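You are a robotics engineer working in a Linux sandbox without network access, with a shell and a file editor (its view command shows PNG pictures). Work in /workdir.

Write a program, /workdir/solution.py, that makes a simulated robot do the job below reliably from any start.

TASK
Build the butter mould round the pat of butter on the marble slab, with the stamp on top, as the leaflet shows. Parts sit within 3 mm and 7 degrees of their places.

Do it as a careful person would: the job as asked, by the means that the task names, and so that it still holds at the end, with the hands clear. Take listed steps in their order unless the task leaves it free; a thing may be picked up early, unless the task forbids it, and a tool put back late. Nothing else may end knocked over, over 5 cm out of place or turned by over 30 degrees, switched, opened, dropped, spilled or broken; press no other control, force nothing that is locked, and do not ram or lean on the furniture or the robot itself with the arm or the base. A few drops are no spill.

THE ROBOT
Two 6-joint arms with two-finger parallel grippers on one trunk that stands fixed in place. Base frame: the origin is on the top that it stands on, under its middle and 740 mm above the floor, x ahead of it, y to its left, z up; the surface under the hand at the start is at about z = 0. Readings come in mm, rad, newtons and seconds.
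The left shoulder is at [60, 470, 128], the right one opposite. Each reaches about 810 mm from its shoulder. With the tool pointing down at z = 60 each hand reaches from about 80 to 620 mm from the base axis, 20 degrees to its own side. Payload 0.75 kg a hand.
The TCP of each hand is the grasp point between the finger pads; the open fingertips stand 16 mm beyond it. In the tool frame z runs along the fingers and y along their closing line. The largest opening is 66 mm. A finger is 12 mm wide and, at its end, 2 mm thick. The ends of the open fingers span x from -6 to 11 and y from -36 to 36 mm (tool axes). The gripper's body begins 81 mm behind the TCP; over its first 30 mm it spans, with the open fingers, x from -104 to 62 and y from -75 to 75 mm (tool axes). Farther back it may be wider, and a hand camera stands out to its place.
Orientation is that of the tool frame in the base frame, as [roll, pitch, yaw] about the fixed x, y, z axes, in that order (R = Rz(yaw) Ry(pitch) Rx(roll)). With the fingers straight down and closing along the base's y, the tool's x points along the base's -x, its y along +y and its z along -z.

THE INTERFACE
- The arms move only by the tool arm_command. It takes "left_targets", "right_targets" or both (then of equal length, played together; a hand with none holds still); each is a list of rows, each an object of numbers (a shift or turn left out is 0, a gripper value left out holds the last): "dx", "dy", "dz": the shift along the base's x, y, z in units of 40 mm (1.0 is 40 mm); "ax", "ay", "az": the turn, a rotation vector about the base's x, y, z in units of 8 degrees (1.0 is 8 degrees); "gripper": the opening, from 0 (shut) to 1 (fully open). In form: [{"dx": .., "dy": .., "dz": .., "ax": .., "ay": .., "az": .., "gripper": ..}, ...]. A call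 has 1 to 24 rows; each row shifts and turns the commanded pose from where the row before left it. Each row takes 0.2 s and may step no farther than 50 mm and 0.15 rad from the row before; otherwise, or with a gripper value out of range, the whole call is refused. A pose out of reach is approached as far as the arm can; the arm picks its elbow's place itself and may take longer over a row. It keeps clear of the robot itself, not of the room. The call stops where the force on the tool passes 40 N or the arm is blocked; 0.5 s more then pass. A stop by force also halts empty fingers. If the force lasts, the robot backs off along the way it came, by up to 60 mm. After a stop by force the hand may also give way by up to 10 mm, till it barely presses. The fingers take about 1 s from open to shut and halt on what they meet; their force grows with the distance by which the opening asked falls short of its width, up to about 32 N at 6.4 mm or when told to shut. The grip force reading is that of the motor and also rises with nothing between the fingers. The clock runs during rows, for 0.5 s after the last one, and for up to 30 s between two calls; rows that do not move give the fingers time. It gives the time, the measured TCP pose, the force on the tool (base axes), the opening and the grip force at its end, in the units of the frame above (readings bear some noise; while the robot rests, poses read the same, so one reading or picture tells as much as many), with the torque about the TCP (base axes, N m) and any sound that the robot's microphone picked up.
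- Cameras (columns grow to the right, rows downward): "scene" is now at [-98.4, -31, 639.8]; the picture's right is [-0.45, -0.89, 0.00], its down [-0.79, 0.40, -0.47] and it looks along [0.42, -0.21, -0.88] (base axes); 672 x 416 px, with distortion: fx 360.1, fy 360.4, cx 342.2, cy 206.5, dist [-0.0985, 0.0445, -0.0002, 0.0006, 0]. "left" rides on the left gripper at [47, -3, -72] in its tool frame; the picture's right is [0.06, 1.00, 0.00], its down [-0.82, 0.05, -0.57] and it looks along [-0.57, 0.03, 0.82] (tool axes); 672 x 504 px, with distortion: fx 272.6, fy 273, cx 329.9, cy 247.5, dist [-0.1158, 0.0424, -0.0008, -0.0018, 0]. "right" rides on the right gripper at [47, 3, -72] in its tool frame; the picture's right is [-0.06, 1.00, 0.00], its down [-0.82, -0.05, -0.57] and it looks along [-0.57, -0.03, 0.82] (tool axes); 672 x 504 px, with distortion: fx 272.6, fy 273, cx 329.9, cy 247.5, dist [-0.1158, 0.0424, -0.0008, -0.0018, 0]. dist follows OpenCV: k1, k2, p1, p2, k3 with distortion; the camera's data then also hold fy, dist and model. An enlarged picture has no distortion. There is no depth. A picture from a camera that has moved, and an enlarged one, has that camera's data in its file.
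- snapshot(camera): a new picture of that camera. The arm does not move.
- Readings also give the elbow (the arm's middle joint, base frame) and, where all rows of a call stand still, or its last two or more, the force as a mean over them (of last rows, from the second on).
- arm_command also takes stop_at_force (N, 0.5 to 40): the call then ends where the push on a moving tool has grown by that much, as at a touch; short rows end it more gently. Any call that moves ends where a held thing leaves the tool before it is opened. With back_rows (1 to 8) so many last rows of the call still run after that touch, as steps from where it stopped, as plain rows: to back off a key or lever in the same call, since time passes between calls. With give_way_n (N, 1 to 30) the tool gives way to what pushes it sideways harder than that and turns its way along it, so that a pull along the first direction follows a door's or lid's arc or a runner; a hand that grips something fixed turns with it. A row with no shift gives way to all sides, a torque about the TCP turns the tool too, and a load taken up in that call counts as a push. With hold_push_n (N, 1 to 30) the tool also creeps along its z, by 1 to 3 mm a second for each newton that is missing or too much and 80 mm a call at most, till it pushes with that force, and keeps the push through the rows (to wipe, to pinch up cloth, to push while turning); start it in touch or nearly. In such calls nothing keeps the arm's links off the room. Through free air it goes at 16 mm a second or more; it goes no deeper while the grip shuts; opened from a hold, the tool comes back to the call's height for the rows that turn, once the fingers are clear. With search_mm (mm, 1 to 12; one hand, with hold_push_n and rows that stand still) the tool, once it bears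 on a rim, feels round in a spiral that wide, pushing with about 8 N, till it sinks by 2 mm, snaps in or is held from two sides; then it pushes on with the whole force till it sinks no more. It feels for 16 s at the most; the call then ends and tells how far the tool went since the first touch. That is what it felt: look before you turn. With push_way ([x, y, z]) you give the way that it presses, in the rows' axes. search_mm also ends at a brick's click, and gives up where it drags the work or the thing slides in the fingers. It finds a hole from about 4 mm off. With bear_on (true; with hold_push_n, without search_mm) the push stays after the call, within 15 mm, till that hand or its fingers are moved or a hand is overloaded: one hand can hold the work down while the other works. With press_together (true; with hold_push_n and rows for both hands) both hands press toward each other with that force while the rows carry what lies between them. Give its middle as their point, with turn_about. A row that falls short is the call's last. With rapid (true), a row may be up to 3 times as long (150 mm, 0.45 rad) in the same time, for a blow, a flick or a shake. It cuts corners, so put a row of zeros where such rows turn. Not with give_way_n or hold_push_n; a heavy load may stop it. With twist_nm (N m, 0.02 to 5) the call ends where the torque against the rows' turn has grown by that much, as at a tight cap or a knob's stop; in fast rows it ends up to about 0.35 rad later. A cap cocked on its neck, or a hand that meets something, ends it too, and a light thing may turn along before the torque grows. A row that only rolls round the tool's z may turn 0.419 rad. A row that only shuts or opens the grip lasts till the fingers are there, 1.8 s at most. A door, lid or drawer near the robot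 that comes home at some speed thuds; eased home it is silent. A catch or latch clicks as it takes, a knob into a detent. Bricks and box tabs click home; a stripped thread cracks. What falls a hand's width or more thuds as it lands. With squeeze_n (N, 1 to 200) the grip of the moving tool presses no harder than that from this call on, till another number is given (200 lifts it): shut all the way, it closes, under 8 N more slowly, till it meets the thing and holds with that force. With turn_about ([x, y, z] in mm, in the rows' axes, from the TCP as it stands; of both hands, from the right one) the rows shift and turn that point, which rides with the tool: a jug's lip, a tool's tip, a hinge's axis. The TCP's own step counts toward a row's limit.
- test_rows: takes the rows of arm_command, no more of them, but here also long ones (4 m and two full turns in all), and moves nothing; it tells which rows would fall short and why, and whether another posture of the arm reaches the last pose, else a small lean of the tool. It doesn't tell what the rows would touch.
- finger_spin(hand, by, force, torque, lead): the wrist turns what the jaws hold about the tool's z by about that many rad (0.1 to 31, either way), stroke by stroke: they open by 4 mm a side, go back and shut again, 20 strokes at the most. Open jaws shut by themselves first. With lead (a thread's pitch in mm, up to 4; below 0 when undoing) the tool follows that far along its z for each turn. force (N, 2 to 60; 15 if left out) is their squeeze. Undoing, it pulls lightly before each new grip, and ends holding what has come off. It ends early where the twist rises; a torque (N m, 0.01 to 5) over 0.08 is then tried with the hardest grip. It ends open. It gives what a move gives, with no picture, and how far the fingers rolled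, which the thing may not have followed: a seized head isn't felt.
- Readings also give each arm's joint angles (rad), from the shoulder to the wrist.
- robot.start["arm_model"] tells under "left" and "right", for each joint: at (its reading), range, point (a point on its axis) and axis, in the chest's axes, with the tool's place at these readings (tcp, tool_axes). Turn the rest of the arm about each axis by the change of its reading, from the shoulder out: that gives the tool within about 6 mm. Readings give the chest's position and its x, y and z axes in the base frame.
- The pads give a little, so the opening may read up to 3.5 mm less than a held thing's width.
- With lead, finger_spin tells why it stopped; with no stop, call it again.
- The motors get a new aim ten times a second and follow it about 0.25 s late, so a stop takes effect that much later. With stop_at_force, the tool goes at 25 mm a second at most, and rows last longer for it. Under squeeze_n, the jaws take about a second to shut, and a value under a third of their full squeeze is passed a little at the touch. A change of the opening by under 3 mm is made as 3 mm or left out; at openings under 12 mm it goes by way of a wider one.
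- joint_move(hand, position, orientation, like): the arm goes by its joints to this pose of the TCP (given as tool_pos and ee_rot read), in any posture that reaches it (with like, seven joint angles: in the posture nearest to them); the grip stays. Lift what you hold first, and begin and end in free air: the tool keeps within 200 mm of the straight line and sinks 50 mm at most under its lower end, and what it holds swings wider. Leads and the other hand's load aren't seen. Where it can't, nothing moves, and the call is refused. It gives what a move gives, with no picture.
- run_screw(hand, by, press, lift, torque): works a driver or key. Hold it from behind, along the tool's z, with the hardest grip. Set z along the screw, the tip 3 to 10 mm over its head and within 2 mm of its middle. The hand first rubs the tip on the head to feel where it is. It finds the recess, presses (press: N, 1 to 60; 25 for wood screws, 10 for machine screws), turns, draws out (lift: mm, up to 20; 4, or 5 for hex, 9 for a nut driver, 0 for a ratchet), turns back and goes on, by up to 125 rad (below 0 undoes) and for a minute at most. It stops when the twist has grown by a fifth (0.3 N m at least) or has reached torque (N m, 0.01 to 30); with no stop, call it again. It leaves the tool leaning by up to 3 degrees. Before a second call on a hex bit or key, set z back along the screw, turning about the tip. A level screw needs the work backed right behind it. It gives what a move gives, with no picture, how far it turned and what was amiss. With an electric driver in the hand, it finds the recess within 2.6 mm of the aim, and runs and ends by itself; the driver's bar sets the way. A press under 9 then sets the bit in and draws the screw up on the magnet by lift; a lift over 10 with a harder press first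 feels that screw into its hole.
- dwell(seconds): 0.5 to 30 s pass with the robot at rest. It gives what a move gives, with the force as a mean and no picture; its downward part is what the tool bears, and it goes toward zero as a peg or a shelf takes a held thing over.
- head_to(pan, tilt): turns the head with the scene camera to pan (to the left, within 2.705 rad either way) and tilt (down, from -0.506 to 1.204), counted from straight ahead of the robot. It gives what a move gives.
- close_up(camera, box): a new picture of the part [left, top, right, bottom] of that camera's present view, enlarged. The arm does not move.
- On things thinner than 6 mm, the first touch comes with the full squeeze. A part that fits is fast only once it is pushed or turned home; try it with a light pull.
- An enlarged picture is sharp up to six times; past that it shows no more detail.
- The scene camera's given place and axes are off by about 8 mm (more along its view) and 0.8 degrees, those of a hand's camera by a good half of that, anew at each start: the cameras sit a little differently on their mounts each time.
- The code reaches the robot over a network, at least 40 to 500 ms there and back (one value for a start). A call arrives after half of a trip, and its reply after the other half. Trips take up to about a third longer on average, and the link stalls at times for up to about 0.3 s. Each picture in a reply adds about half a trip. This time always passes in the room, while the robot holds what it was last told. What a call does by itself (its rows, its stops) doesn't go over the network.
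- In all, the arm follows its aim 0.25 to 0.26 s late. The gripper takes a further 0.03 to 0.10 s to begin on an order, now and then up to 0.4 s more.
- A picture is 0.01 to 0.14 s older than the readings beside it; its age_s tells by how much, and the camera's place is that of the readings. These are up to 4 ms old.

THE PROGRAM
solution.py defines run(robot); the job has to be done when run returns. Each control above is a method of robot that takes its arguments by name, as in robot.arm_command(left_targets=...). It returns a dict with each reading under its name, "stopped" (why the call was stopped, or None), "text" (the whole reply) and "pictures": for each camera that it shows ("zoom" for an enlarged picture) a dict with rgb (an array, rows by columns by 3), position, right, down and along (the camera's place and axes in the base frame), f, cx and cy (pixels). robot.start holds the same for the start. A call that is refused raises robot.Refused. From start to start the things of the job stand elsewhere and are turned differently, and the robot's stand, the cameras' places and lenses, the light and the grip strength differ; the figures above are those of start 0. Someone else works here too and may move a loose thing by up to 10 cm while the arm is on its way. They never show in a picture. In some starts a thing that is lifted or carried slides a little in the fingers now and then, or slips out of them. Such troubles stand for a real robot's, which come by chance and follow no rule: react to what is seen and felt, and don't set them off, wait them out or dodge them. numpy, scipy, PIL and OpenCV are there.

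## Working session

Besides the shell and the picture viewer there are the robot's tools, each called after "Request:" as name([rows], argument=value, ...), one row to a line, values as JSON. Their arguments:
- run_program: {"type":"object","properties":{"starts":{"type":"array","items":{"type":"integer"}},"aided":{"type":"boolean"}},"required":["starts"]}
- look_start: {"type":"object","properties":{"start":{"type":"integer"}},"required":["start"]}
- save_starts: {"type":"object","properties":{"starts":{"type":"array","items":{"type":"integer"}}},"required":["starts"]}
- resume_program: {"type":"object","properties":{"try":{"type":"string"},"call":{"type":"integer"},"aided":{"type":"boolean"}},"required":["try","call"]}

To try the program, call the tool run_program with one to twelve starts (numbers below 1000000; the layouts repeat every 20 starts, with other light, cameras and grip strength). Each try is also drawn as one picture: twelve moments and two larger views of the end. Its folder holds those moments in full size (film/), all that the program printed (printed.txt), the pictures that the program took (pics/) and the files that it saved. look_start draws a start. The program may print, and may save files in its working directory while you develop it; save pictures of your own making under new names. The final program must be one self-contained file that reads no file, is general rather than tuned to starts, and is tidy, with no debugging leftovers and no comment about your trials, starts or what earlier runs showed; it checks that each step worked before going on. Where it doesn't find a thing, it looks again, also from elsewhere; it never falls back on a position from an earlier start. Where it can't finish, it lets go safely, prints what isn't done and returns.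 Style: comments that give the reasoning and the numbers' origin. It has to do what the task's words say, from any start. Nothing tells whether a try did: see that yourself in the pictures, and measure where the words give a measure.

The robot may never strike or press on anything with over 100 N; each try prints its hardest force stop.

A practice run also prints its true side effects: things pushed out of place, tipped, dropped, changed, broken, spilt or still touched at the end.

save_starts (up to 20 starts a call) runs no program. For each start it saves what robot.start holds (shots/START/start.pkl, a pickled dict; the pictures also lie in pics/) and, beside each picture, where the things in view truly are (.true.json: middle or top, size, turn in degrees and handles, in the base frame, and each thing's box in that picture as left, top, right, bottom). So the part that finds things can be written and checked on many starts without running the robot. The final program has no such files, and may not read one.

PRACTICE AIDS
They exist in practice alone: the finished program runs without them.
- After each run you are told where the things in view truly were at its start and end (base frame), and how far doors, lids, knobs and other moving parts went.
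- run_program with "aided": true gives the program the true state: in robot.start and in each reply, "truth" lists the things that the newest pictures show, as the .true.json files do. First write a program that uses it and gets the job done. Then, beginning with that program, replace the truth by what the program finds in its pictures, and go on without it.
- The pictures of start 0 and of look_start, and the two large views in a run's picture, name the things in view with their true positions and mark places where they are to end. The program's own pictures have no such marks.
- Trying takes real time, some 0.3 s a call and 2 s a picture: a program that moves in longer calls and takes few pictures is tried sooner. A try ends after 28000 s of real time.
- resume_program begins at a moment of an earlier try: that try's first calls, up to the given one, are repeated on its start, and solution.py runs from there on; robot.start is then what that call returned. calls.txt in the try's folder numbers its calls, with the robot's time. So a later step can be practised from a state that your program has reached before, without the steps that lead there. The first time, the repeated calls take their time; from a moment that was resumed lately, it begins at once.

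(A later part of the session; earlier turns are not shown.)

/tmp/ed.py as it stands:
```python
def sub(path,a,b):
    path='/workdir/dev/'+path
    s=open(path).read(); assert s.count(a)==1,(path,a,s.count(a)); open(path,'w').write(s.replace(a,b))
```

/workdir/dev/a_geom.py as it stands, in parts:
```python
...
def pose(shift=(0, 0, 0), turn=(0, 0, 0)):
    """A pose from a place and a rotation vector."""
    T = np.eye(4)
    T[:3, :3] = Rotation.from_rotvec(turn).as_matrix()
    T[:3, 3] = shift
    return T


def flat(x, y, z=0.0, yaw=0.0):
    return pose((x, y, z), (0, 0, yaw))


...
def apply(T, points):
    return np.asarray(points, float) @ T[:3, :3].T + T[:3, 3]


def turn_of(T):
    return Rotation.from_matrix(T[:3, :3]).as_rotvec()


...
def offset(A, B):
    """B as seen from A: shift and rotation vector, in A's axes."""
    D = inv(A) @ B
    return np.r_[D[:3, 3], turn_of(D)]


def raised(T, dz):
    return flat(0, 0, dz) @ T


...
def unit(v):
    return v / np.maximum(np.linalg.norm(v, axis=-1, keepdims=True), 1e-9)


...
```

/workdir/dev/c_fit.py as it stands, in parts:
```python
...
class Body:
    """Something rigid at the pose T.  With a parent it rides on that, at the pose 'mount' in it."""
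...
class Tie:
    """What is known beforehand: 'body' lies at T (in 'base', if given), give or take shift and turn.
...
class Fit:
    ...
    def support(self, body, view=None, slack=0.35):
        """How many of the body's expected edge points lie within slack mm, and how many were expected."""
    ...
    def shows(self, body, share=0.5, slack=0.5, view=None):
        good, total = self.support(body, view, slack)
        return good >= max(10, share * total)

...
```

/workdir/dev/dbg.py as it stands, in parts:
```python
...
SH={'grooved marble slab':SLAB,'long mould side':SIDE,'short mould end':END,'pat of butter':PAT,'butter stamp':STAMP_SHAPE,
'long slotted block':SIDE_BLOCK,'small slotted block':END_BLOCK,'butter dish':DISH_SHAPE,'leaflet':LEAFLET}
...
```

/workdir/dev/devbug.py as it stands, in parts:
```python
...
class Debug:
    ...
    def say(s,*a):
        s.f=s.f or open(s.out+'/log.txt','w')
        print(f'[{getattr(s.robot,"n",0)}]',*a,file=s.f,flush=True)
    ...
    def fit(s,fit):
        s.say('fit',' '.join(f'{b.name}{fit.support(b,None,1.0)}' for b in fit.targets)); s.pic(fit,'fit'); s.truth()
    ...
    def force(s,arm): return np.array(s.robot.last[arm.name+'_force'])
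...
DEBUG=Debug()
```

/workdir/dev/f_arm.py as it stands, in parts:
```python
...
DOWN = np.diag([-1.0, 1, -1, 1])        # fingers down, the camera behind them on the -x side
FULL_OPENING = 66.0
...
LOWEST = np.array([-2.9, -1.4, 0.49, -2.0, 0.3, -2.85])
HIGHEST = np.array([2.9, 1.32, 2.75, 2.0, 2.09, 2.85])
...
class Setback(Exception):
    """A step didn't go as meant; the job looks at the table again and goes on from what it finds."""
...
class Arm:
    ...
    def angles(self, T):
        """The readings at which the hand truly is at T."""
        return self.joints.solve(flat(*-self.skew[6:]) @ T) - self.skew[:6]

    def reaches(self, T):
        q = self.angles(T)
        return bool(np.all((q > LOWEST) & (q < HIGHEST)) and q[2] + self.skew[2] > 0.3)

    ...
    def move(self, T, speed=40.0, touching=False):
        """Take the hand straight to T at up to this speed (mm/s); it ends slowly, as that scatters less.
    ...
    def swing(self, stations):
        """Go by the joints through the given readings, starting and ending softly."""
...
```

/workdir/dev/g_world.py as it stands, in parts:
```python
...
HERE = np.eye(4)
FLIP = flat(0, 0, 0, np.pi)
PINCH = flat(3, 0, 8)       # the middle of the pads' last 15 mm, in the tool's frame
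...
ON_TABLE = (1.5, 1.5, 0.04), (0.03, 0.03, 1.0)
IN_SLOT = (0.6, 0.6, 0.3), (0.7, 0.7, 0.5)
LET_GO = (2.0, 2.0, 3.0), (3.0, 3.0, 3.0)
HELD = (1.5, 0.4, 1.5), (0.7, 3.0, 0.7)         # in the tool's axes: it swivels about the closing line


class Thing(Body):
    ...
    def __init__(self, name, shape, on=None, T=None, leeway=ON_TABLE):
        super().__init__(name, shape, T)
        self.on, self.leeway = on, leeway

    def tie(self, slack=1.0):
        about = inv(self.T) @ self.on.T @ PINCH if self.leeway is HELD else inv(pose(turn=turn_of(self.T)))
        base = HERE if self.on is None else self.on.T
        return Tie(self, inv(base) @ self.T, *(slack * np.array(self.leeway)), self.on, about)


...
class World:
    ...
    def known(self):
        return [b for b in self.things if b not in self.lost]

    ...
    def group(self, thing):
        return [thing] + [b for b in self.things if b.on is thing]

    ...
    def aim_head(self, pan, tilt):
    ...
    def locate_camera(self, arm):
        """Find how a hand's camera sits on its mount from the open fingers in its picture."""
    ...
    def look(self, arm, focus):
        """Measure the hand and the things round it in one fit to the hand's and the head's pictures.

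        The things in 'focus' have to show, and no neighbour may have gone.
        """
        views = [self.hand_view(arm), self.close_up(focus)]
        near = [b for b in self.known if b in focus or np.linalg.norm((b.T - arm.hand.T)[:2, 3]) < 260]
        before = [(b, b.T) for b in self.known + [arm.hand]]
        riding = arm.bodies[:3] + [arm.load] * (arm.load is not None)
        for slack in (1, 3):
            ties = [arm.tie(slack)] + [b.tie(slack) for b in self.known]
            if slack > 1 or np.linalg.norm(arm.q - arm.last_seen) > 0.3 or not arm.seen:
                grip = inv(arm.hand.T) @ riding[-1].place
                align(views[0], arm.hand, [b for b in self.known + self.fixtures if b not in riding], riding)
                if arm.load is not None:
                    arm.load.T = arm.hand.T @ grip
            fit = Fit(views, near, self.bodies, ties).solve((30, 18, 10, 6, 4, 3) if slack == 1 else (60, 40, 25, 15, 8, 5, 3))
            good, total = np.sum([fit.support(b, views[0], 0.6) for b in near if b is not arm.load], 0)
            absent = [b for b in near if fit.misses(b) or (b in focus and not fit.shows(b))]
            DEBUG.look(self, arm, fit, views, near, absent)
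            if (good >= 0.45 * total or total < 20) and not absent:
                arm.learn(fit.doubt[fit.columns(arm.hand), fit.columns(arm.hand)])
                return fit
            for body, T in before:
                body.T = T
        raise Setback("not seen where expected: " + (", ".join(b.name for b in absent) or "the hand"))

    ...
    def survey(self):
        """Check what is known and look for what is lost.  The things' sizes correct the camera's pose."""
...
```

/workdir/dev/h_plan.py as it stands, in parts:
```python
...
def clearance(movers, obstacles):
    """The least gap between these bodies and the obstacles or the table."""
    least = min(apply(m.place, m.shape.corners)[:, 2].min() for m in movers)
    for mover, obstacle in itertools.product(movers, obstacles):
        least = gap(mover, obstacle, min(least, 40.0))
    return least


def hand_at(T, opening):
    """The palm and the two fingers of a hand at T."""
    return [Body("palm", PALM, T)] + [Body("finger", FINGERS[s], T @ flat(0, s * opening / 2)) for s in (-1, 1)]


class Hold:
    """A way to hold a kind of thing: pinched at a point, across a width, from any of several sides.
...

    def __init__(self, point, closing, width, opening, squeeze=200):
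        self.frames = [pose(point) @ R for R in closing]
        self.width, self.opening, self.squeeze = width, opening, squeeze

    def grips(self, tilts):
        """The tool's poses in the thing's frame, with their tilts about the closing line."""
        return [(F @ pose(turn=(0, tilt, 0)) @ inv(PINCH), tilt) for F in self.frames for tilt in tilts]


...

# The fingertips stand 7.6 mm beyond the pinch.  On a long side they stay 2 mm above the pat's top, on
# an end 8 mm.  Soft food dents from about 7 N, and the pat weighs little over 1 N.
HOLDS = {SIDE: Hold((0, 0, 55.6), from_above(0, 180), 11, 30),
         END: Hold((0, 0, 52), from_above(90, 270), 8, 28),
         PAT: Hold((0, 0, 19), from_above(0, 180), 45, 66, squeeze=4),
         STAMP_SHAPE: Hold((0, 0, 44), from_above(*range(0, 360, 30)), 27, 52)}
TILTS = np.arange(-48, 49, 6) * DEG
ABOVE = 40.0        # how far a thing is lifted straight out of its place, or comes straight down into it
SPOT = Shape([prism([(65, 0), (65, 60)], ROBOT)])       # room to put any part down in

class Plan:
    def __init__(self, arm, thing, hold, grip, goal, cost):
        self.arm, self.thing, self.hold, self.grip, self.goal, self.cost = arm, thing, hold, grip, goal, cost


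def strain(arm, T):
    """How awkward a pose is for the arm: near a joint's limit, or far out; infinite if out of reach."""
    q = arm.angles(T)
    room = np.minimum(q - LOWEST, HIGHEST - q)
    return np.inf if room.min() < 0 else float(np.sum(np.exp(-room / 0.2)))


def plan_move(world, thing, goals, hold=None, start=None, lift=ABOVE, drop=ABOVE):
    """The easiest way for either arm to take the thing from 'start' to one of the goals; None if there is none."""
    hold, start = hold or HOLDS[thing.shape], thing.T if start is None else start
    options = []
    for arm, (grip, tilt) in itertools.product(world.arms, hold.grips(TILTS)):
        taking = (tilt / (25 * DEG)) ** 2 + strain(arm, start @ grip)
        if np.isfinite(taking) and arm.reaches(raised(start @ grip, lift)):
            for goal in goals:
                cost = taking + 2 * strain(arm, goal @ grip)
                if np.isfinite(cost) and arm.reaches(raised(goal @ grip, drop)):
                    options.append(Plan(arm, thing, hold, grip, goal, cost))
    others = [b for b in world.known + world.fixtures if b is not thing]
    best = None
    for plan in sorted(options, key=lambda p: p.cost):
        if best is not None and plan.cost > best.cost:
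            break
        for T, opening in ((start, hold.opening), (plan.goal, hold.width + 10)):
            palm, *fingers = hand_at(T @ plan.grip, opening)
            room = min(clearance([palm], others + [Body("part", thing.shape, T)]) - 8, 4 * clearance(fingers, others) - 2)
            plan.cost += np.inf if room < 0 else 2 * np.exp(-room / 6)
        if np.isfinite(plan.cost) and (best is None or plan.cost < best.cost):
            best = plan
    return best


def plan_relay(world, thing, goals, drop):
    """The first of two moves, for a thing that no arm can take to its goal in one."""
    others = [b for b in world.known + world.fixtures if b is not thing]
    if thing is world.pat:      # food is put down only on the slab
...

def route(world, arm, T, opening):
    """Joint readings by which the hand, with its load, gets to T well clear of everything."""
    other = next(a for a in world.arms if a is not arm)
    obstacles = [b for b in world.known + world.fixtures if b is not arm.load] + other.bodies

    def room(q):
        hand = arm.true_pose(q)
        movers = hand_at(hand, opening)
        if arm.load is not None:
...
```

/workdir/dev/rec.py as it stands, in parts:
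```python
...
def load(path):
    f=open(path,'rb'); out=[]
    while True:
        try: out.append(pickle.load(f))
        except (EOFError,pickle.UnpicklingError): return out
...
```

View /tmp/m.jpg

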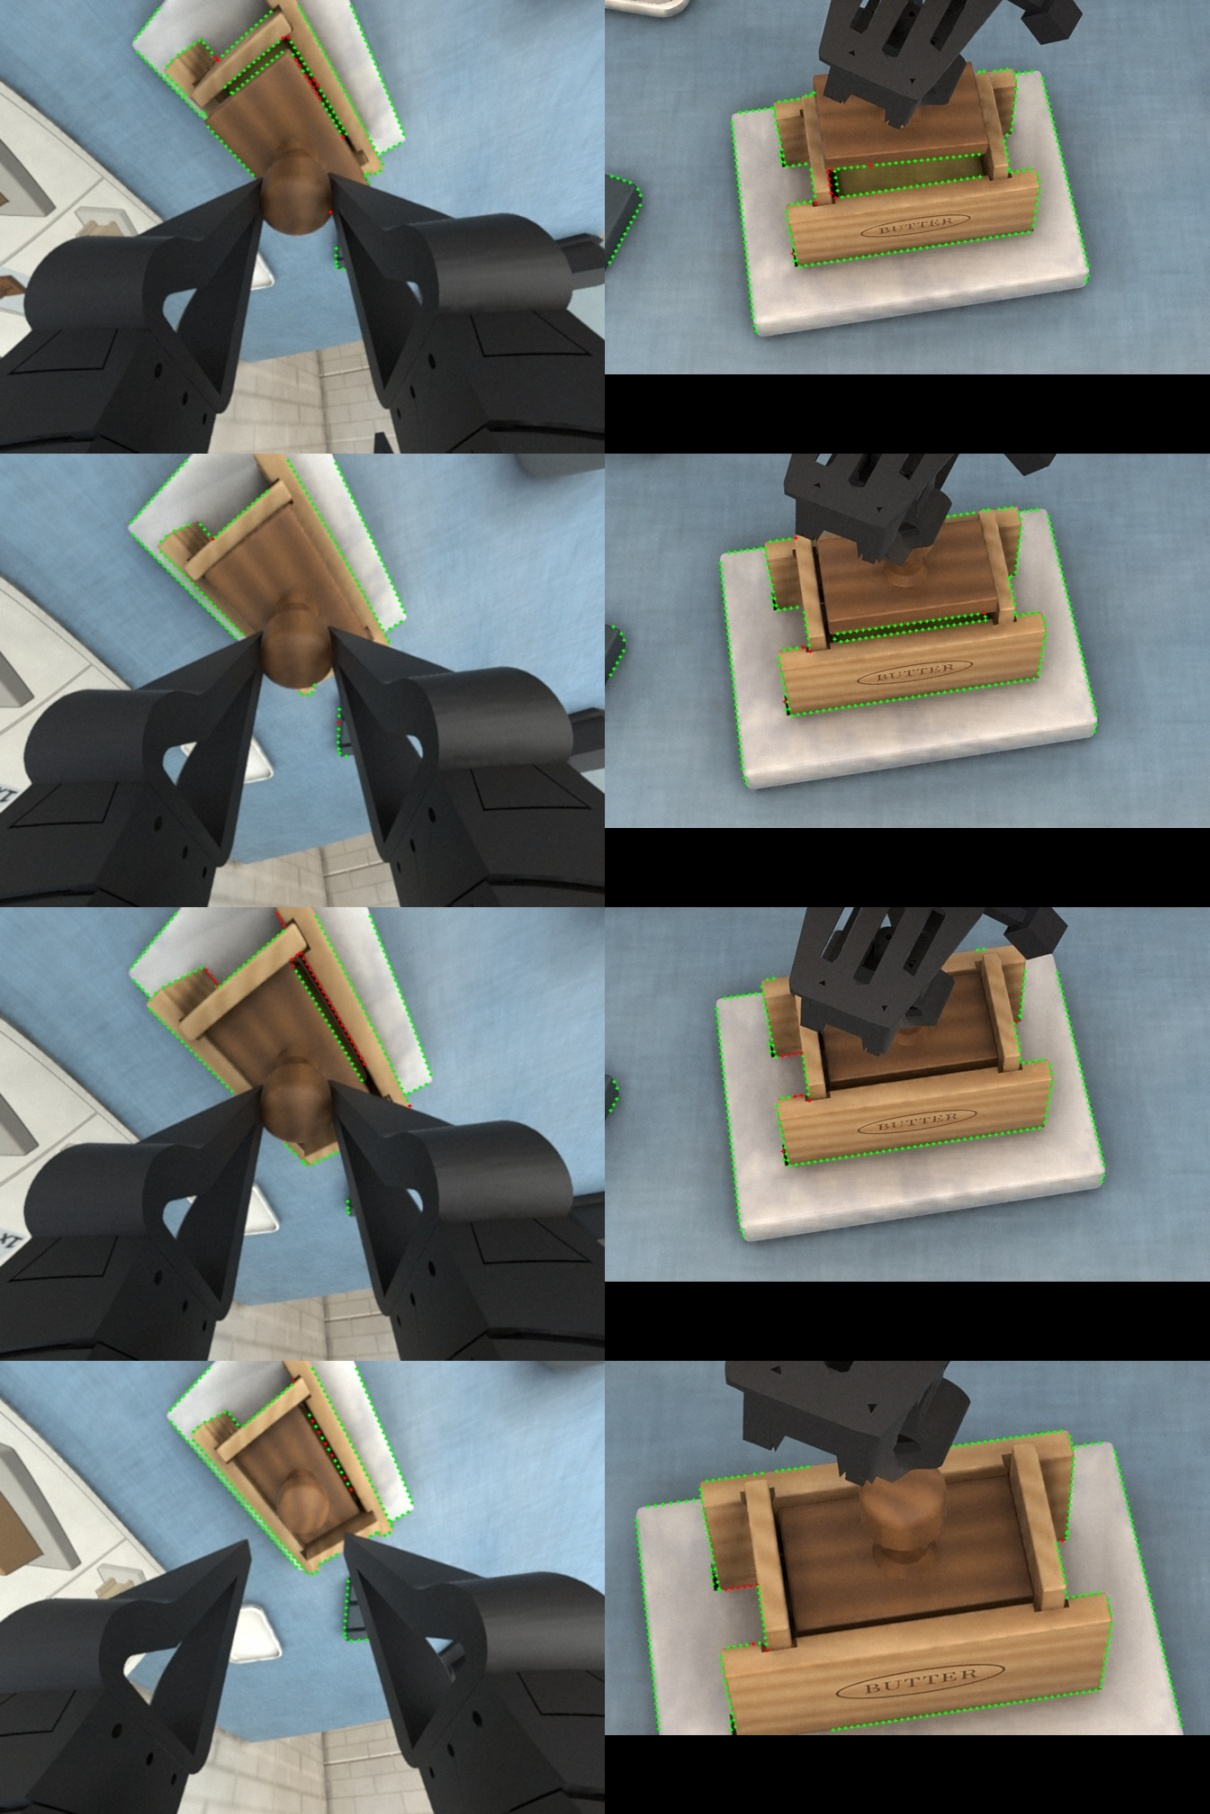

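```bash
cd /workdir/dev; cp -r /workdir/dev /tmp/dev_016; python3 - <<'E'
import sys; sys.path.insert(0,'/tmp')
from ed import sub
sub('g_world.py','''LET_GO = (2.0, 2.0, 3.0), (3.0, 3.0, 3.0)
HELD = (1.5, 0.4, 1.5), (0.7, 3.0, 0.7)         # in the tool's axes: it swivels about the closing line
''','''SEATED = (1.0, 1.0, 0.4), (1.2, 1.2, 0.7)
LET_GO = (2.0, 2.0, 3.0), (3.0, 3.0, 3.0)
HELD = (1.0, 0.4, 1.0), (0.7, 2.0, 0.7)         # in the tool's axes: it swivels about the closing line
''')
sub('g_world.py','''        self.on, self.leeway = on, leeway

    def tie(self, slack=1.0):
        about = inv(self.T) @ self.on.T @ PINCH if self.leeway is HELD else inv(pose(turn=turn_of(self.T)))
        base = HERE if self.on is None else self.on.T
        return Tie(self, inv(base) @ self.T, *(slack * np.array(self.leeway)), self.on, about)
''','''        self.put(on, leeway)

    def put(self, on, leeway, rest=None):
        """'rest' is a pose on 'on' to which its weight brings it back; it keeps a half-hidden part from drifting."""
        self.on, self.leeway, self.rest = on, leeway, rest

    def tie(self, slack=1.0):
        if self.rest is not None:
            return Tie(self, self.rest, *self.leeway, self.on)
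        about = inv(self.T) @ self.on.T @ PINCH if self.leeway is HELD else inv(pose(turn=turn_of(self.T)))
        base = HERE if self.on is None else self.on.T
        return Tie(self, inv(base) @ self.T, *(slack * np.array(self.leeway)), self.on, about)
''')
sub('g_world.py','''absent = [b for b in near if fit.misses(b) or (b in focus and not fit.shows(b))]''',
'''absent = [b for b in near if fit.misses(b) or (b in focus and fit.support(b)[1] > 20 and not fit.shows(b))]''')
sub('h_plan.py','''    def __init__(self, point, closing, width, opening, squeeze=200):
        self.frames = [pose(point) @ R for R in closing]
        self.width, self.opening, self.squeeze = width, opening, squeeze
''','''    def __init__(self, point, closing, width, opening, squeeze=200):
        self.frames = [pose(point) @ R for R in closing]
        self.width, self.opening, self.squeeze = width, opening, squeeze
''')
sub('h_plan.py','Hold((0, 0, 55.6)','Hold((0, 0, 58)')
sub('h_plan.py','they stay 2 mm above','they stay 4 mm above')
s=open('h_plan.py').read()
a=s.index('class Plan:'); b=s.index('def route(')
s=s[:a]+'''class Plan:
    def __init__(self, arm, thing, hold, grip, goal, cost):
        self.arm, self.thing, self.hold, self.grip, self.goal, self.cost = arm, thing, hold, grip, goal, cost


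def strain(arm, T, margin=0.0):
    """How awkward a pose is for the arm: near a joint's limit, or far out; infinite if out of reach."""
    q = arm.angles(T)
    room = np.minimum(q - LOWEST, HIGHEST - q)
    return np.inf if room.min() < -margin else float(np.sum(np.exp(-room / 0.2)))


def takings(world, thing, hold, start):
    """The ways to take hold of a thing at 'start', as (arm, grip, cost)."""
    options = []
    for arm, (grip, tilt) in itertools.product(world.arms, hold.grips(TILTS)):
        cost = (tilt / (25 * DEG)) ** 2 + strain(arm, start @ grip)
        if np.isfinite(cost) and arm.reaches(raised(start @ grip, ABOVE)):
            options.append((arm, grip, cost))
    return options


def plan_move(world, thing, goals, passes, start=None):
    """The easiest way for either arm to take the thing to one of the goals; None if there is none.

    'passes' are the poses, in a goal's frame, that it goes through on its way in.  It is taken at
    'start'; without that, where it now is, and a thing in the hand keeps its grip.
    """
    hold, holder = HOLDS[thing.shape], next((a for a in world.arms if a.load is thing and start is None), None)
    start = thing.T if start is None else start
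    options = []
    for arm, grip, taking in [(holder, inv(thing.T) @ holder.hand.T, 0)] if holder else takings(world, thing, hold, start):
        for goal in goals:
            margin = 0.07 if holder else 0      # a grip comes out a few degrees off its plan
            cost = taking + 2 * strain(arm, goal @ grip, margin)
            if np.isfinite(cost) and all(np.isfinite(strain(arm, goal @ P @ grip, margin + 0.04)) for P in passes):
                options.append(Plan(arm, thing, hold, grip, goal, cost))
    others = [b for b in world.known + world.fixtures if b is not thing]
    best = None
    for plan in sorted(options, key=lambda p: p.cost):
        if best is not None and plan.cost > best.cost:
            break
        for T, opening in ((plan.goal, hold.width + 10), (start, hold.opening))[:1 if holder else 2]:
            palm, *fingers = hand_at(T @ plan.grip, opening)
            room = min(clearance([palm], others + [Body("part", thing.shape, T)]) - 8, 4 * clearance(fingers, others) - 2)
            plan.cost += np.inf if room < -6 * bool(holder) else 2 * np.exp(-room / 6)
        if np.isfinite(plan.cost) and (best is None or plan.cost < best.cost):
            best = plan
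    return best


def plan_relay(world, thing, goals, passes):
    """The first of two moves, for a thing that no arm can take to its goal in one."""
    others = [b for b in world.known + world.fixtures if b is not thing]
    if thing is world.pat:      # food is put down only on the slab
        spots = [world.slab.T @ flat(x, 0, 24) for x in (0, -40, 40)]
    else:
        spots = [flat(x, y) for x in range(140, 380, 40) for y in range(-200, 201, 40)]
        room = [clearance([Body("spot", SPOT, raised(T, 20))], others) for T in spots]
        spots = sorted((T for T, r in zip(spots, room) if r > 5), key=lambda T: np.hypot(T[0, 3] - 220, T[1, 3]))[:10]
    options = []
    for spot, yaw in itertools.product(spots, np.arange(0, 360 if thing.shape is SIDE else 180, 30) * DEG):
        stop = spot @ flat(0, 0, 0, yaw)
        first = plan_move(world, thing, [stop], [flat(0, 0, ABOVE)])
        second = first and plan_move(world, thing, goals, passes, stop)
        if second:
            options.append((first.cost + second.cost, first))
            if options[-1][0] < 1.5:
                break
    return min(options, key=lambda o: o[0], default=(0, None))[1]


'''+s[b:]
open('h_plan.py','w').write(s)
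E
cat > i_job.py <<'E'
from h_plan import *
# ======================================================================
# The job
# ======================================================================
IN_DEGREES = np.array([1, 1, 1, DEG, DEG, DEG])


def askew(shift, degrees=(0, 0, 0), pivot=(0, 0, 0)):
    """A pose near a thing's place: turned about one of its points, then shifted."""
    return pose(np.add(shift, pivot), np.multiply(degrees, DEG)) @ pose(np.negative(pivot))


def within_reach(arm, T):
    """T, drawn toward the shoulder as far as is needed."""
    inward = unit(arm.joints.shoulder[:2] - T[:2, 3])
    poses = [flat(*pull * inward) @ T for pull in range(0, 200, 5)]
    return next((P for P in poses if arm.angles(P)[2] > LOWEST[2]), poses[-1])


def within(T, aim, close):
    """T is nearer to the aim than 'close': mm along, and degrees about, the aim's axes."""
    return bool(np.all(np.abs(offset(aim, T) / IN_DEGREES) < close))


class Entry:
    """A way into an opening that is tighter than the arm can aim.

    The part is tilted so that one corner leads.  That corner goes below the rim, 'clear' short of the
    walls, and is then drawn against them, aiming 'beyond' them, which lines up all the rest.  All is
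    in the frame of the part's place; 'play' is the way from there to these walls, in x and y.
    """

    def __init__(self, rim, corner, tilt, play, clear, beyond):
        self.rim, self.corner, self.tilt = rim, corner, np.array(tilt)
        self.play, self.clear, self.beyond = np.array(play), np.array(clear), np.array(beyond)

    def at(self, past, depth, share=1.0):
        """The pose with the corner so far past the walls and below the rim, and with a share of the tilt."""
        return askew((*(self.play + past * np.sign(self.play)), self.rim - depth), share * self.tilt, self.corner)

    def passes(self, heights):
        return [self.at(0, -h) for h in heights]


# A groove leaves a side 1 mm each way along it and 0.3 mm across.  A side rolled by more than 2.5
# degrees would touch the pat.  The sides lean over under little force, so they are hardly pressed.
GROOVE_ENTRIES = {end: Entry(10, (64 * end, 5.5, 0), (-2.5, 6 * end, 0), (end, 0.3), (3.5, 2.6), (2, 1.4))
                  for end in (-1, 1)}
NOTCH_ENTRY = Entry(52, (0, 28.2, 0), (-6, 0, 0), (0, 0.8), (0, 2.4), (0, 0.7))
# The stamp passes the tops of the ends first, and those of the sides 14 mm lower.
STAMP_ENTRIES = (Entry(30, (40, 0, 0), (0, 5, 0), (1, 0), (3, 0), (1.2, 0)),
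                 Entry(16, (0, 24, 0), (-6, 0, 0), (0, 1), (0, 2.6), (0, 0.4)))


class Step:
    """One step of the leaflet: its parts, and their places in the slab's frame, each in all its ways round."""

    def __init__(self, parts, places, passes, put):
        self.parts, self.places, self.passes, self.put = parts, places, passes, put


def both_ways(T):
    return [T, T @ FLIP]


class Job:
    def __init__(self, robot):
        self.world = w = World(robot)
        # The slab's top is at 24, its grooves are 10 deep, the pat is 36 high, and the notches are 90 apart.
        self.steps = [
            Step([w.pat], [both_ways(flat(0, 0, 24))], [flat(0, 0, 30)], self.put_pat),
            Step(w.sides, [[turn @ flat(0, -30.5, 14)] for turn in (HERE, FLIP)],
                 [P for entry in GROOVE_ENTRIES.values() for P in entry.passes((0, 44))], self.put_side),
            Step(w.ends, [both_ways(flat(x, 0, 24)) for x in (-45, 45)], NOTCH_ENTRY.passes((0, 15)), self.put_end),
            Step([w.stamp], [both_ways(flat(0, 0, 60))], [P for entry in STAMP_ENTRIES for P in entry.passes((10,))],
                 self.put_stamp)]

    # ---------------------------------------------------------------- moving
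    def travel(self, arm, T):
        arm.swing(route(self.world, arm, within_reach(arm, T), arm.width))

    def park(self, arm):
        """Take a hand out to its own side, where it hides nothing from the head."""
        side = np.sign(arm.joints.shoulder[1])
        T = flat(290, 400 * side, 230, -0.3 * side) @ DOWN
        if np.linalg.norm(arm.hand.T[:3, 3] - T[:3, 3]) > 40:
            self.travel(arm, T)

    def steer(self, arm, body, aim, focus, close):
        """Move and look until the body (the hand or its load) is within 'close' of aim().

        Each move scatters by a millimetre or two.  The readings are right over such short ways, so they
        serve for the corrections between the pictures.
        """
        for _ in range(3):
            for _ in range(4):
                arm.move(aim() @ inv(body.T) @ arm.hand.T)
                DEBUG.say("    move", offset(aim(), body.T) / IN_DEGREES)
                if within(body.T, aim(), close):
                    break
            self.world.look(arm, focus)
            DEBUG.say("steer", offset(aim(), body.T) / IN_DEGREES)
            if within(body.T, aim(), 1.25 * np.array(close)):
                return
        if not within(body.T, aim(), 3 * np.array(close)):
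            raise Setback(f"the {body.name} does not get to where it should")

    def pick(self, plan):
        world, arm, thing, hold = self.world, plan.arm, plan.thing, plan.hold
        for other in world.arms:
            if other is not arm:
                self.park(other)
        self.travel(arm, raised(thing.T @ plan.grip, 70))
        arm.grip(hold.opening)
        world.look(arm, [thing])
        self.steer(arm, arm.hand, lambda: raised(thing.T @ plan.grip, 32), [thing], (4, 3, 6, 2, 3, 2))
        self.steer(arm, arm.hand, lambda: thing.T @ plan.grip, [thing], (2.5, 1.3, 1.6, 1, 2, 1))
        arm.grip(0, squeeze_n=hold.squeeze)
        DEBUG.say("gripped", arm.width, DEBUG.robot.last[arm.name + "_grip_force"])
        if not hold.width - 4.5 < arm.width < hold.width + 2:
            arm.grip(hold.opening)
            raise Setback(f"the fingers did not close on the {thing.name}")
        for rider in world.group(thing)[1:]:
            rider.put(None, ON_TABLE)
        # The fingers have drawn it to their middle.
        aside = offset(arm.hand.T, thing.T @ plan.grip)[1]
        thing.T = flat(*-aside * arm.hand.T[:3, 1]) @ thing.T
        arm.load = thing
        thing.put(arm.hand, HELD)
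        arm.move(raised(arm.hand.T, ABOVE))
        world.look(arm, [thing])
        DEBUG.say("in hand", offset(plan.grip, inv(thing.T) @ arm.hand.T) / IN_DEGREES)

    def let_go(self, arm, base, rest):
        """Open the fingers a little, and leave straight upward.  'rest' is where the load will settle, if known."""
        thing, arm.load = arm.load, None
        if rest is None:
            thing.put(base, LET_GO)
        elif base is None:
            thing.put(None, ON_TABLE)
        else:
            thing.put(base, SEATED, inv(base.T) @ rest)
        thing.T = thing.T if rest is None else rest
        arm.grip(min(arm.width + 14, FULL_OPENING))
        arm.move(within_reach(arm, raised(arm.hand.T, 45)))
        self.world.look(arm, [thing])

    def bring(self, arm, T, focus):
        self.travel(arm, T @ inv(arm.load.T) @ arm.hand.T)
        self.world.look(arm, focus)

    def push(self, arm, T, speed=12):
        """Aim the load at T, whatever it meets on the way: the soft joints give, at 1 to 3 N a mm."""
        arm.move(T @ inv(arm.load.T) @ arm.hand.T, speed, touching=True)

    def land(self, arm, place, base, close):
        """Lower the load gently onto a level top, and let go once it is within 'close' of place()."""
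        thing, focus = arm.load, [arm.load] + [base] * (base is not None)
        for leniency in (1, 1, 1.2, 1.5, 2):
            self.steer(arm, thing, lambda: raised(place(), 4), focus, (close, close, 2, 1, 1, close))
            self.push(arm, raised(place(), 0.6))
            if offset(place(), thing.T)[2] > 2:
                self.push(arm, raised(place(), -1))
            self.world.look(arm, focus)
            DEBUG.say("down", offset(place(), thing.T) / IN_DEGREES, DEBUG.force(arm))
            if within(thing.T, place(), leniency * np.array((close, close, 2.2, 3, 3, 2 * close))):
                break
            arm.move(raised(arm.hand.T, 4))
        x, y, z, _, _, yaw = offset(place(), thing.T)
        self.let_go(arm, base, place() @ flat(x, y, 0, yaw) if z < 5 else None)

    def set_down(self, arm, place, base, close):
        focus = [arm.load] + [base] * (base is not None)
        self.bring(arm, raised(place(), 45), focus)
        self.steer(arm, arm.load, lambda: raised(place(), 14), focus, (3, 3, 4, 1.5, 1.5, 2))
        self.land(arm, place, base, close)

    def enter(self, arm, place, entry):
        """Bring the whole foot of the load below the rim of an opening."""
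        thing, focus = arm.load, [arm.load, self.world.slab]
        foot = thing.shape.corners[thing.shape.corners[:, 2] == 0]

        def depths():
            self.world.look(arm, focus)
            DEBUG.say("entry", offset(place(), thing.T) / IN_DEGREES, entry.rim - apply(inv(place()) @ thing.T, entry.corner)[2], DEBUG.force(arm))
            return entry.rim - apply(inv(place()) @ thing.T, foot)[:, 2]

        for firmness in (1, 1.3, 1.6, 2, 2.5):
            beyond = firmness * entry.beyond
            self.steer(arm, thing, lambda: place() @ entry.at(-entry.clear, -5), focus, (1.2, 1.2, 2.5, 1, 1, 0.5))
            self.push(arm, place() @ entry.at(-entry.clear, 3.5))
            # With two walls, it first finds the narrow way in y, and goes along x only once it is in.
            two = entry.play.all()
            self.push(arm, place() @ entry.at(np.where((two, False), -entry.clear, beyond), 4.5), 6)
            if depths().max() > 1.5:
                if two:
                    self.push(arm, place() @ entry.at(beyond * (1, 0.3), 5), 6)
                self.push(arm, place() @ entry.at(beyond * (0.6, 0.3), 8.5, 0.2))
                if depths().min() > 1.2:
                    return
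            DEBUG.say("AGAIN")
            arm.move(raised(arm.hand.T, 10))
            self.world.look(arm, focus)
        raise Setback(f"the {thing.name} does not go in")

    def seat(self, arm, place, heights):
        """Guide a board down, aiming at these heights above its place, and let go once it is home."""
        thing, focus = arm.load, [arm.load, self.world.slab]
        for z in heights:
            self.push(arm, raised(place(), z), 20)
            self.world.look(arm, focus)
            DEBUG.say("seat", z, offset(place(), thing.T) / IN_DEGREES, DEBUG.force(arm), arm.width)
            if offset(place(), thing.T)[2] < 1.5:
                return self.let_go(arm, self.world.slab, place())
        self.let_go(arm, self.world.slab, None)

    # ---------------------------------------------------------------- the steps
    def put_pat(self, arm, place):
        self.set_down(arm, lambda: self.world.slab.T @ place, self.world.slab, 1.1)

    def put_side(self, arm, place):
        world, side = self.world, arm.load
        # Both sides go toward the same end of their grooves, the one that the pat is nearer to.
        first = next((b for b in world.sides if b.on is world.slab), world.pat)
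        end = np.copysign(1, offset(world.slab.T @ place, first.T)[0])
        entry = GROOVE_ENTRIES[end]
        self.bring(arm, world.slab.T @ place @ flat(0, -5, 70), [side, world.slab])
        # It passes the pat's top, 36 mm above the slab, well to the outside.
        self.steer(arm, side, lambda: world.slab.T @ place @ entry.at(-entry.clear - (0, 2), -44),
                   [side, world.slab], (3, 2, 5, 2, 2, 1))
        self.enter(arm, lambda: world.slab.T @ place, entry)
        self.seat(arm, lambda: world.slab.T @ place @ flat(0.8 * end, 0), (-1.5, -4, -7))

    def notch_line(self, place, height):
        """An end's place, set right between the two notches as they now stand at this height of the sides."""
        T = self.world.slab.T @ place
        notches = [min((apply(inv(T) @ b.T, (x, 3.5, height)) for x in (-45, 45)), key=lambda p: abs(p[0]))
                   for b in self.world.sides]
        a, b = sorted(notches, key=lambda p: p[1])
        return T @ flat(*(a + b)[:2] / 2, 0, -np.arctan2(*(b - a)[:2]))

    def put_end(self, arm, place):
        self.bring(arm, raised(self.notch_line(place, 62), 85), [arm.load, self.world.slab])
        self.enter(arm, lambda: self.notch_line(place, 62), NOTCH_ENTRY)
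        self.seat(arm, lambda: self.notch_line(place, 0), (25, -1, -4, -7))

    def cavity(self, place):
        """The stamp's place, set right between the four boards as they now stand."""
        T = self.world.slab.T @ place
        middle = [np.mean([apply(inv(T) @ b.T, (0, 0, 62)) for b in pair], 0)
                  for pair in (self.world.ends, self.world.sides)]
        return T @ flat(middle[0][0], middle[1][1])

    def put_stamp(self, arm, place):
        slab = self.world.slab
        self.bring(arm, raised(self.cavity(place), 65), [arm.load, slab])
        for entry in STAMP_ENTRIES:
            self.enter(arm, lambda: self.cavity(place), entry)
        # It ends over the slab's middle, not the cavity's: that also rights a side that it has made lean.
        self.land(arm, lambda: slab.T @ place, slab, 1.3)

    # ---------------------------------------------------------------- the order of work
    def sits(self, thing, ways, limit):
        """The thing's middle is within 'limit' mm of its place, and it is turned by less than 5 degrees."""
        if thing in self.world.lost or thing.leeway is HELD:
            return False
        middle = pose(thing.shape.middle)
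        misses = [offset(self.world.slab.T @ place @ middle, thing.T @ middle) / IN_DEGREES for place in ways]
        return any(np.linalg.norm(m[:3]) < limit and np.linalg.norm(m[3:]) < 5 for m in misses)

    def to_do(self):
        """The first unfinished step, with only its loose parts and its empty places.

        The task's 3 mm get a margin for the measurement.  A part that later ones enclose is partly hidden,
        but cannot stray far, so more is allowed for it.
        """
        first, limit = None, 2.6
        for step in reversed(self.steps):
            empty = [ways for ways in step.places if not any(self.sits(b, ways, limit) for b in step.parts)]
            if empty:
                loose = [b for b in step.parts if not any(self.sits(b, ways, limit) for ways in step.places)]
                first = Step(loose, empty, step.passes, step.put)
            if len(empty) < len(step.places):
                limit = 4.0
        return first

    def goals(self, places):
        return [self.world.slab.T @ place for ways in places for place in ways]

    def choose(self, step):
        """Pair the parts with the places so that the moves are easiest in all; gives the one to begin with.

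        A move to a stop on the way is marked as not direct.
        """
        world, best = self.world, None
        held = next((arm.load for arm in world.arms if arm.load), None)
        if held and held not in step.parts:
            own = next(s for s in self.steps if held in s.parts)
            return plan_relay(world, held, self.goals(own.places), own.passes), False
        for order in itertools.permutations(step.parts):
            moves = [(plan_move(world, thing, self.goals([ways]), step.passes), thing, ways)
                     for thing, ways in zip(order, step.places)]
            costs = [plan.cost if plan else 20 for plan, _, _ in moves]
            if best is None or sum(costs) < best[0]:
                best = sum(costs), moves[order.index(held) if held else int(np.argmin(costs))]
        plan, thing, ways = best[1]
        return (plan, True) if plan else (plan_relay(world, thing, self.goals([ways]), step.passes), False)

    def work(self):
        world = self.world
        while step := self.to_do():
            plan, direct = self.choose(step)
            if plan is None:
                raise Setback(f"no arm can bring the {step.parts[0].name}")
            DEBUG.say("PLAN", plan.thing.name, plan.arm.name, round(plan.cost, 1), direct, plan.goal[:3, 3])
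            place = inv(world.slab.T) @ plan.goal
            if plan.arm.load is None:
                self.pick(plan)
            if direct:
                step.put(plan.arm, place)
            else:
                self.set_down(plan.arm, lambda: plan.goal, world.slab if plan.thing is world.pat else None, 3)
            DEBUG.say("PUT", plan.thing.name, offset(world.slab.T @ place, plan.thing.T) / IN_DEGREES)

    def prepare(self):
        world = self.world
        for a, s in zip(world.arms, (1, -1)):
            a.swing([a.angles(flat(290, s * 400, 230, -s * 0.3) @ DOWN)])
            world.locate_camera(a)
        world.aim_head(0, 1.08)
        world.survey()

    def recover(self):
        world = self.world
        for arm in world.arms:
            if arm.load is not None and arm.width < HOLDS[arm.load.shape].width - 5:
                world.lost.add(arm.load)
                arm.load.put(None, ON_TABLE)
                arm.load = None
            if arm.hand.T[2, 3] < 170:
                arm.move(within_reach(arm, raised(arm.hand.T, min(70, 180 - arm.hand.T[2, 3]))))
        for arm in world.arms:
            self.park(arm)
        world.survey()
        if world.lost - {world.leaflet}:
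            raise Setback("not found: " + ", ".join(b.name for b in world.lost))
E
cat > /tmp/t5.py <<'E'
import sys; sys.path.insert(0,'/workdir/dev')
from i_job import *
import pickle,json,time
from dbg import SH
DEBUG.out='/tmp/dump'
class R: pass
def job(s):
    r=R(); r.start=pickle.load(open(f'/workdir/shots/{s}/start.pkl','rb')); jb=Job(r); w=jb.world
    tr={}
    for c in('scene','left','right'):
        j=json.load(open(f'/workdir/shots/{s}/pics/000_{c}.true.json'))
        for t in (j if isinstance(j,list) else j['things']): tr[(t['name'],round(t['centre'][0]))]=t
    for t in tr.values():
        if t['name'] not in SH: continue
        b=next(b for b in w.things+[w.leaflet] if b.shape is SH[t['name']] and b in w.lost)
        b.T=flat(*t['centre'][:2],t['foot_top_z'][0],t['yaw']*DEG); w.lost.discard(b)
    return jb
if __name__=='__main__':
  for s in map(int,sys.argv[1:] or range(20)):
    j=job(s); w=j.world; t0=time.time(); out=[]
    for k in range(12):
        st=j.to_do()
        if not st: break
        p,d=j.choose(st)
        if p is None: out.append('NONE'); break
        z=(p.thing.T@p.grip)[2,2]; out.append(f'{p.thing.name.split()[-1][:3]}:{p.arm.name[0]}{np.arccos(-z)/DEG:2.0f}/{p.cost:4.1f}'+('' if d else f' VIA {p.goal[:2,3]}'))
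        p.thing.T=p.goal
    print(s,*out,len(w.lost),round(time.time()-t0,1))
E
python3 /tmp/t5.py
```

```text
0 but:l18/ 1.4 sid:r 0/ 0.3 sid:r 0/ 0.3 end:l12/ 1.0 end:r24/ 2.1 sta:r 0/ 0.1 0 0.3
1 but:l18/ 1.4 sid:r 0/ 0.3 sid:r 0/ 0.4 end:r 0/ 0.5 end:l 6/ 1.0 sta:r 0/ 0.1 0 0.3
2 but:l12/ 0.9 sid:r 0/ 0.3 sid:r 0/ 0.6 end:l 6/ 0.5 end:r18/ 1.1 sta:r 6/ 0.3 0 0.3
3 but:l 0/ 0.3 sid:r 6/ 0.6 sid:r 6/ 0.6 end:l 0/ 0.2 end:l 6/ 0.6 sta:r 6/ 0.4 0 0.3
4 but:l12/ 0.8 sid:r 0/ 0.3 sid:r 0/ 0.3 end:l 6/ 0.4 end:l18/ 1.5 sta:r 0/ 0.2 0 0.3
5 but:l 0/ 0.2 sid:r 6/ 0.7 sid:r18/ 2.3 end:l 0/ 0.1 end:l 0/ 0.2 sta:r12/ 0.7 0 0.3
6 but:l 0/ 0.4 sid:r 0/ 0.4 sid:r 0/ 0.8 end:l 0/ 0.2 end:l 6/ 1.7 sta:r 6/ 0.5 0 0.6
7 but:l24/ 2.8 sid:r 6/ 0.5 sid:r 0/ 0.7 end:l18/ 1.1 end:r12/ 1.1 sta:r 6/ 0.4 0 0.3
8 but:l30/ 2.7 sid:r 0/ 0.5 sid:r 6/ 0.9 end:l24/ 2.5 end:l 0/ 0.3 VIA [180.   0.] end:r 6/ 0.3 sta:r 6/ 0.5 0 0.3
9 but:l18/ 1.4 sid:r 0/ 0.3 sid:r 0/ 0.9 end:l12/ 0.8 end:l30/ 2.9 sta:r 6/ 0.5 0 0.3
10 but:l36/ 5.1 sid:r 6/ 0.6 sid:r 6/ 0.8 end:r 0/ 0.4 end:l18/ 1.2 sta:r 6/ 0.4 0 0.3
11 but:l 6/ 0.5 sid:r 0/ 0.3 sid:r 0/ 0.6 end:l 6/ 0.3 end:l12/ 0.8 sta:r 6/ 0.3 0 0.4
12 but:l 0/ 0.3 sid:r 0/ 0.5 sid:r 6/ 0.8 end:l 0/ 0.2 end:l 6/ 0.7 sta:r 6/ 0.5 0 0.3
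13 but:l 0/ 0.4 sid:r 0/ 0.4 sid:r 0/ 0.6 end:l 0/ 0.2 end:l12/ 0.8 sta:r 6/ 0.3 0 0.4
14 but:l12/ 0.7 sid:r 0/ 0.3 sid:r 0/ 0.4 end:l 0/ 0.4 end:r30/ 2.8 sta:r 0/ 0.3 0 0.4
15 but:l12/ 1.0 sid:r 0/ 0.3 sid:r 0/ 0.4 end:l 6/ 0.7 end:l 6/ 0.5 VIA [140. -40.] end:r 0/ 0.1 sta:rnan/ 0.2 0 0.3
16 but:l 6/ 0.4 sid:r24/ 1.8 sid:r24/ 2.2 end:l 0/ 0.2 end:l 6/ 0.6 sta:l12/ 0.8 0 0.3
17 but:l12/ 0.8 sid:r 0/ 0.3 sid:r 0/ 0.4 end:l 0/ 0.5 end:l 0/ 0.2 VIA [340. 120.] end:r30/ 2.3 sta:r 0/ 0.3 0 0.6
18 but:l 0/ 0.2 sid:r 6/ 0.6 sid:l24/ 2.6 end:l 0/ 0.2 end:l 0/ 0.3 sta:l 0/ 0.2 2 0.3
19 but:l 0/ 0.2 sid:r 6/ 0.7 sid:r 6/ 0.8 end:l 0/ 0.2 end:l 0/ 0.3 sta:r12/ 0.6 0 0.3/tmp/t5.py:26: RuntimeWarning: invalid value encountered in arccos
  z=(p.thing.T@p.grip)[2,2]; out.append(f'{p.thing.name.split()[-1][:3]}:{p.arm.name[0]}{np.arccos(-z)/DEG:2.0f}/{p.cost:4.1f}'+('' if d else f' VIA {p.goal[:2,3]}'))
```

Request:
run_program(starts=[12,8,10,16], aided=true)

```text
start 12: the program ran to its end; ended at 568 s after 405 calls; force stops 0; side effects: bm butter broken; bm stamp is still touched; picture: runs/017_start12/film.png
truly, at the start (base frame, mm): grooved marble slab middle [228.0, 13.0, 12.0], turned 99.0 degrees; long mould side middle [294.0, -231.0, 39.0], turned -105.0 degrees; short mould end middle [242.0, 246.0, 41.0], turned -111.0 degrees; long mould side middle [348.0, -246.0, 39.0], turned -105.0 degrees; short mould end middle [222.0, 196.0, 41.0], turned -111.0 degrees; pat of butter middle [415.0, 200.0, 22.0], turned -98.0 degrees; butter stamp middle [169.0, -293.0, 28.0], turned 167.0 degrees; leaflet middle [515.0, -111.0, 133.0], turned -94.0 degrees; small slotted block middle [232.0, 221.0, 10.0], turned -111.0 degrees; butter dish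 middle [415.0, 200.0, 6.0], turned -102.0 degrees; long slotted block middle [321.0, -239.0, 10.0], turned -105.0 degrees
truly, at the end (base frame, mm): grooved marble slab middle [228.0, 14.0, 12.0], turned 99.0 degrees; long mould side middle [198.0, 9.0, 45.0], turned -81.0 degrees; short mould end middle [236.0, -31.0, 57.0], turned 98.0 degrees; long mould side middle [260.0, 18.0, 45.0], turned 99.0 degrees; short mould end middle [222.0, 58.0, 57.0], turned -82.0 degrees; pat of butter middle [230.0, 17.0, 38.0], turned -82.0 degrees; butter stamp middle [286.0, -406.0, 238.0], turned -134.0 degrees; long slotted block middle [320.0, -239.0, 10.0], turned -105.0 degrees; small slotted block middle [232.0, 222.0, 10.0], turned -111.0 degrees; butter dish middle [415.0, 200.0, 6.0], turned -102.0 degrees; leaflet middle [515.0, -111.0, 133.0], turned -94.0 degrees
SETBACK 395 not seen where expected: long side
SETBACK 401 not found: stamp
SETBACK 405 not found: stamp
756.1338834762573

start 8: the program ran to its end; ended at 158 s after 137 calls; force stops 0; side effects: none; picture: runs/017_start8/film.png
truly, at the start (base frame, mm): grooved marble slab middle [394.0, -74.0, 12.0], turned 91.0 degrees; long mould side middle [316.0, -277.0, 39.0], turned -126.0 degrees; short mould end middle [281.0, 123.0, 41.0], turned -106.0 degrees; long mould side middle [361.0, -311.0, 39.0], turned -126.0 degrees; short mould end middle [266.0, 71.0, 41.0], turned -106.0 degrees; pat of butter middle [418.0, 133.0, 22.0], turned -93.0 degrees; butter stamp middle [149.0, -176.0, 28.0], turned 47.0 degrees; small slotted block middle [274.0, 97.0, 10.0], turned -106.0 degrees; long slotted block middle [338.0, -294.0, 10.0], turned -126.0 degrees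; butter dish middle [418.0, 133.0, 6.0], turned -97.0 degrees; leaflet middle [592.0, -12.0, 133.0], turned -92.0 degrees
truly, at the end (base frame, mm): grooved marble slab middle [394.0, -74.0, 12.0], turned 91.0 degrees; long mould side middle [316.0, -276.0, 39.0], turned -127.0 degrees; short mould end middle [281.0, 123.0, 41.0], turned -106.0 degrees; long mould side middle [363.0, -76.0, 45.0], turned -89.0 degrees; short mould end middle [266.0, 71.0, 41.0], turned -106.0 degrees; pat of butter middle [394.0, -74.0, 42.0], turned -88.0 degrees; butter stamp middle [149.0, -176.0, 28.0], turned 47.0 degrees; long slotted block middle [338.0, -294.0, 10.0], turned -127.0 degrees; butter dish middle [418.0, 133.0, 6.0], turned -97.0 degrees; small slotted block middle [274.0, 97.0, 10.0], turned -106.0 degrees
SETBACK 115 the right arm stopped: stopped in row 8 (right hand): the held thing left the tool; the commanded pose is now the measured one
SETBACK 127 not found: long side
SETBACK 137 not found: long side
217.67522263526917

start 10: the program ran to its end; ended at 527 s after 400 calls; force stops 0; side effects: bm stamp is still touched; picture: runs/017_start10/film.png
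truly, at the start (base frame, mm): grooved marble slab middle [361.0, -53.0, 12.0], turned 47.0 degrees; long mould side middle [320.0, -250.0, 39.0], turned -112.0 degrees; short mould end middle [176.0, 78.0, 41.0], turned -75.0 degrees; long mould side middle [372.0, -271.0, 39.0], turned -112.0 degrees; short mould end middle [191.0, 26.0, 41.0], turned -75.0 degrees; pat of butter middle [417.0, 146.0, 22.0], turned -84.0 degrees; butter stamp middle [134.0, -177.0, 28.0], turned -1.0 degrees; butter dish middle [417.0, 146.0, 6.0], turned -88.0 degrees; long slotted block middle [346.0, -260.0, 10.0], turned -112.0 degrees; small slotted block middle [183.0, 52.0, 10.0], turned -75.0 degrees; leaflet middle [608.0, -131.0, 133.0], turned -88.0 degrees
truly, at the end (base frame, mm): grooved marble slab middle [361.0, -53.0, 12.0], turned 47.0 degrees; long mould side middle [338.0, -32.0, 45.0], turned -133.0 degrees; short mould end middle [391.0, -20.0, 57.0], turned -133.0 degrees; long mould side middle [384.0, -75.0, 45.0], turned 47.0 degrees; short mould end middle [330.0, -86.0, 57.0], turned 47.0 degrees; pat of butter middle [362.0, -52.0, 42.0], turned -132.0 degrees; butter stamp middle [364.0, -55.0, 95.0], turned -135.0 degrees; butter dish middle [417.0, 146.0, 6.0], turned -88.0 degrees; long slotted block middle [346.0, -260.0, 10.0], turned -112.0 degrees; small slotted block middle [183.0, 54.0, 10.0], turned -75.0 degrees; leaflet middle [608.0, -131.0, 133.0], turned -88.0 degrees
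SETBACK 124 the long side does not go in
SETBACK 367 the stamp does not get to where it should
SETBACK 400 not seen where expected: stamp
654.5044577121735

start 16: the program ran to its end; ended at 269 s after 252 calls; force stops 0; side effects: bm side1 is still touched; picture: runs/017_start16/film.png
truly, at the start (base frame, mm): grooved marble slab middle [338.0, 52.0, 12.0], turned -100.0 degrees; long mould side middle [372.0, -147.0, 39.0], turned -88.0 degrees; short mould end middle [162.0, 174.0, 41.0], turned -68.0 degrees; long mould side middle [428.0, -145.0, 39.0], turned -88.0 degrees; short mould end middle [182.0, 124.0, 41.0], turned -68.0 degrees; pat of butter middle [389.0, 256.0, 22.0], turned -88.0 degrees; butter stamp middle [154.0, -111.0, 28.0], turned 90.0 degrees; butter dish middle [389.0, 256.0, 6.0], turned -92.0 degrees; long slotted block middle [400.0, -146.0, 10.0], turned -88.0 degrees; small slotted block middle [172.0, 149.0, 10.0], turned -68.0 degrees; leaflet middle [590.0, 11.0, 133.0], turned -94.0 degrees
truly, at the end (base frame, mm): grooved marble slab middle [338.0, 52.0, 12.0], turned -100.0 degrees; long mould side middle [371.0, -147.0, 39.0], turned -89.0 degrees; short mould end middle [162.0, 174.0, 41.0], turned -68.0 degrees; long mould side middle [309.0, 55.0, 67.0], turned -100.0 degrees; short mould end middle [182.0, 124.0, 41.0], turned -68.0 degrees; pat of butter middle [339.0, 52.0, 42.0], turned -99.0 degrees; butter stamp middle [154.0, -111.0, 28.0], turned 90.0 degrees; small slotted block middle [172.0, 149.0, 10.0], turned -68.0 degrees; long slotted block middle [399.0, -146.0, 10.0], turned -89.0 degrees; butter dish middle [389.0, 256.0, 6.0], turned -92.0 degrees; leaflet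 middle [590.0, 11.0, 133.0], turned -94.0 degrees
SETBACK 123 the long side does not go in
SETBACK 186 the long side does not go in
SETBACK 252 the long side does not go in
362.9888844490051
```

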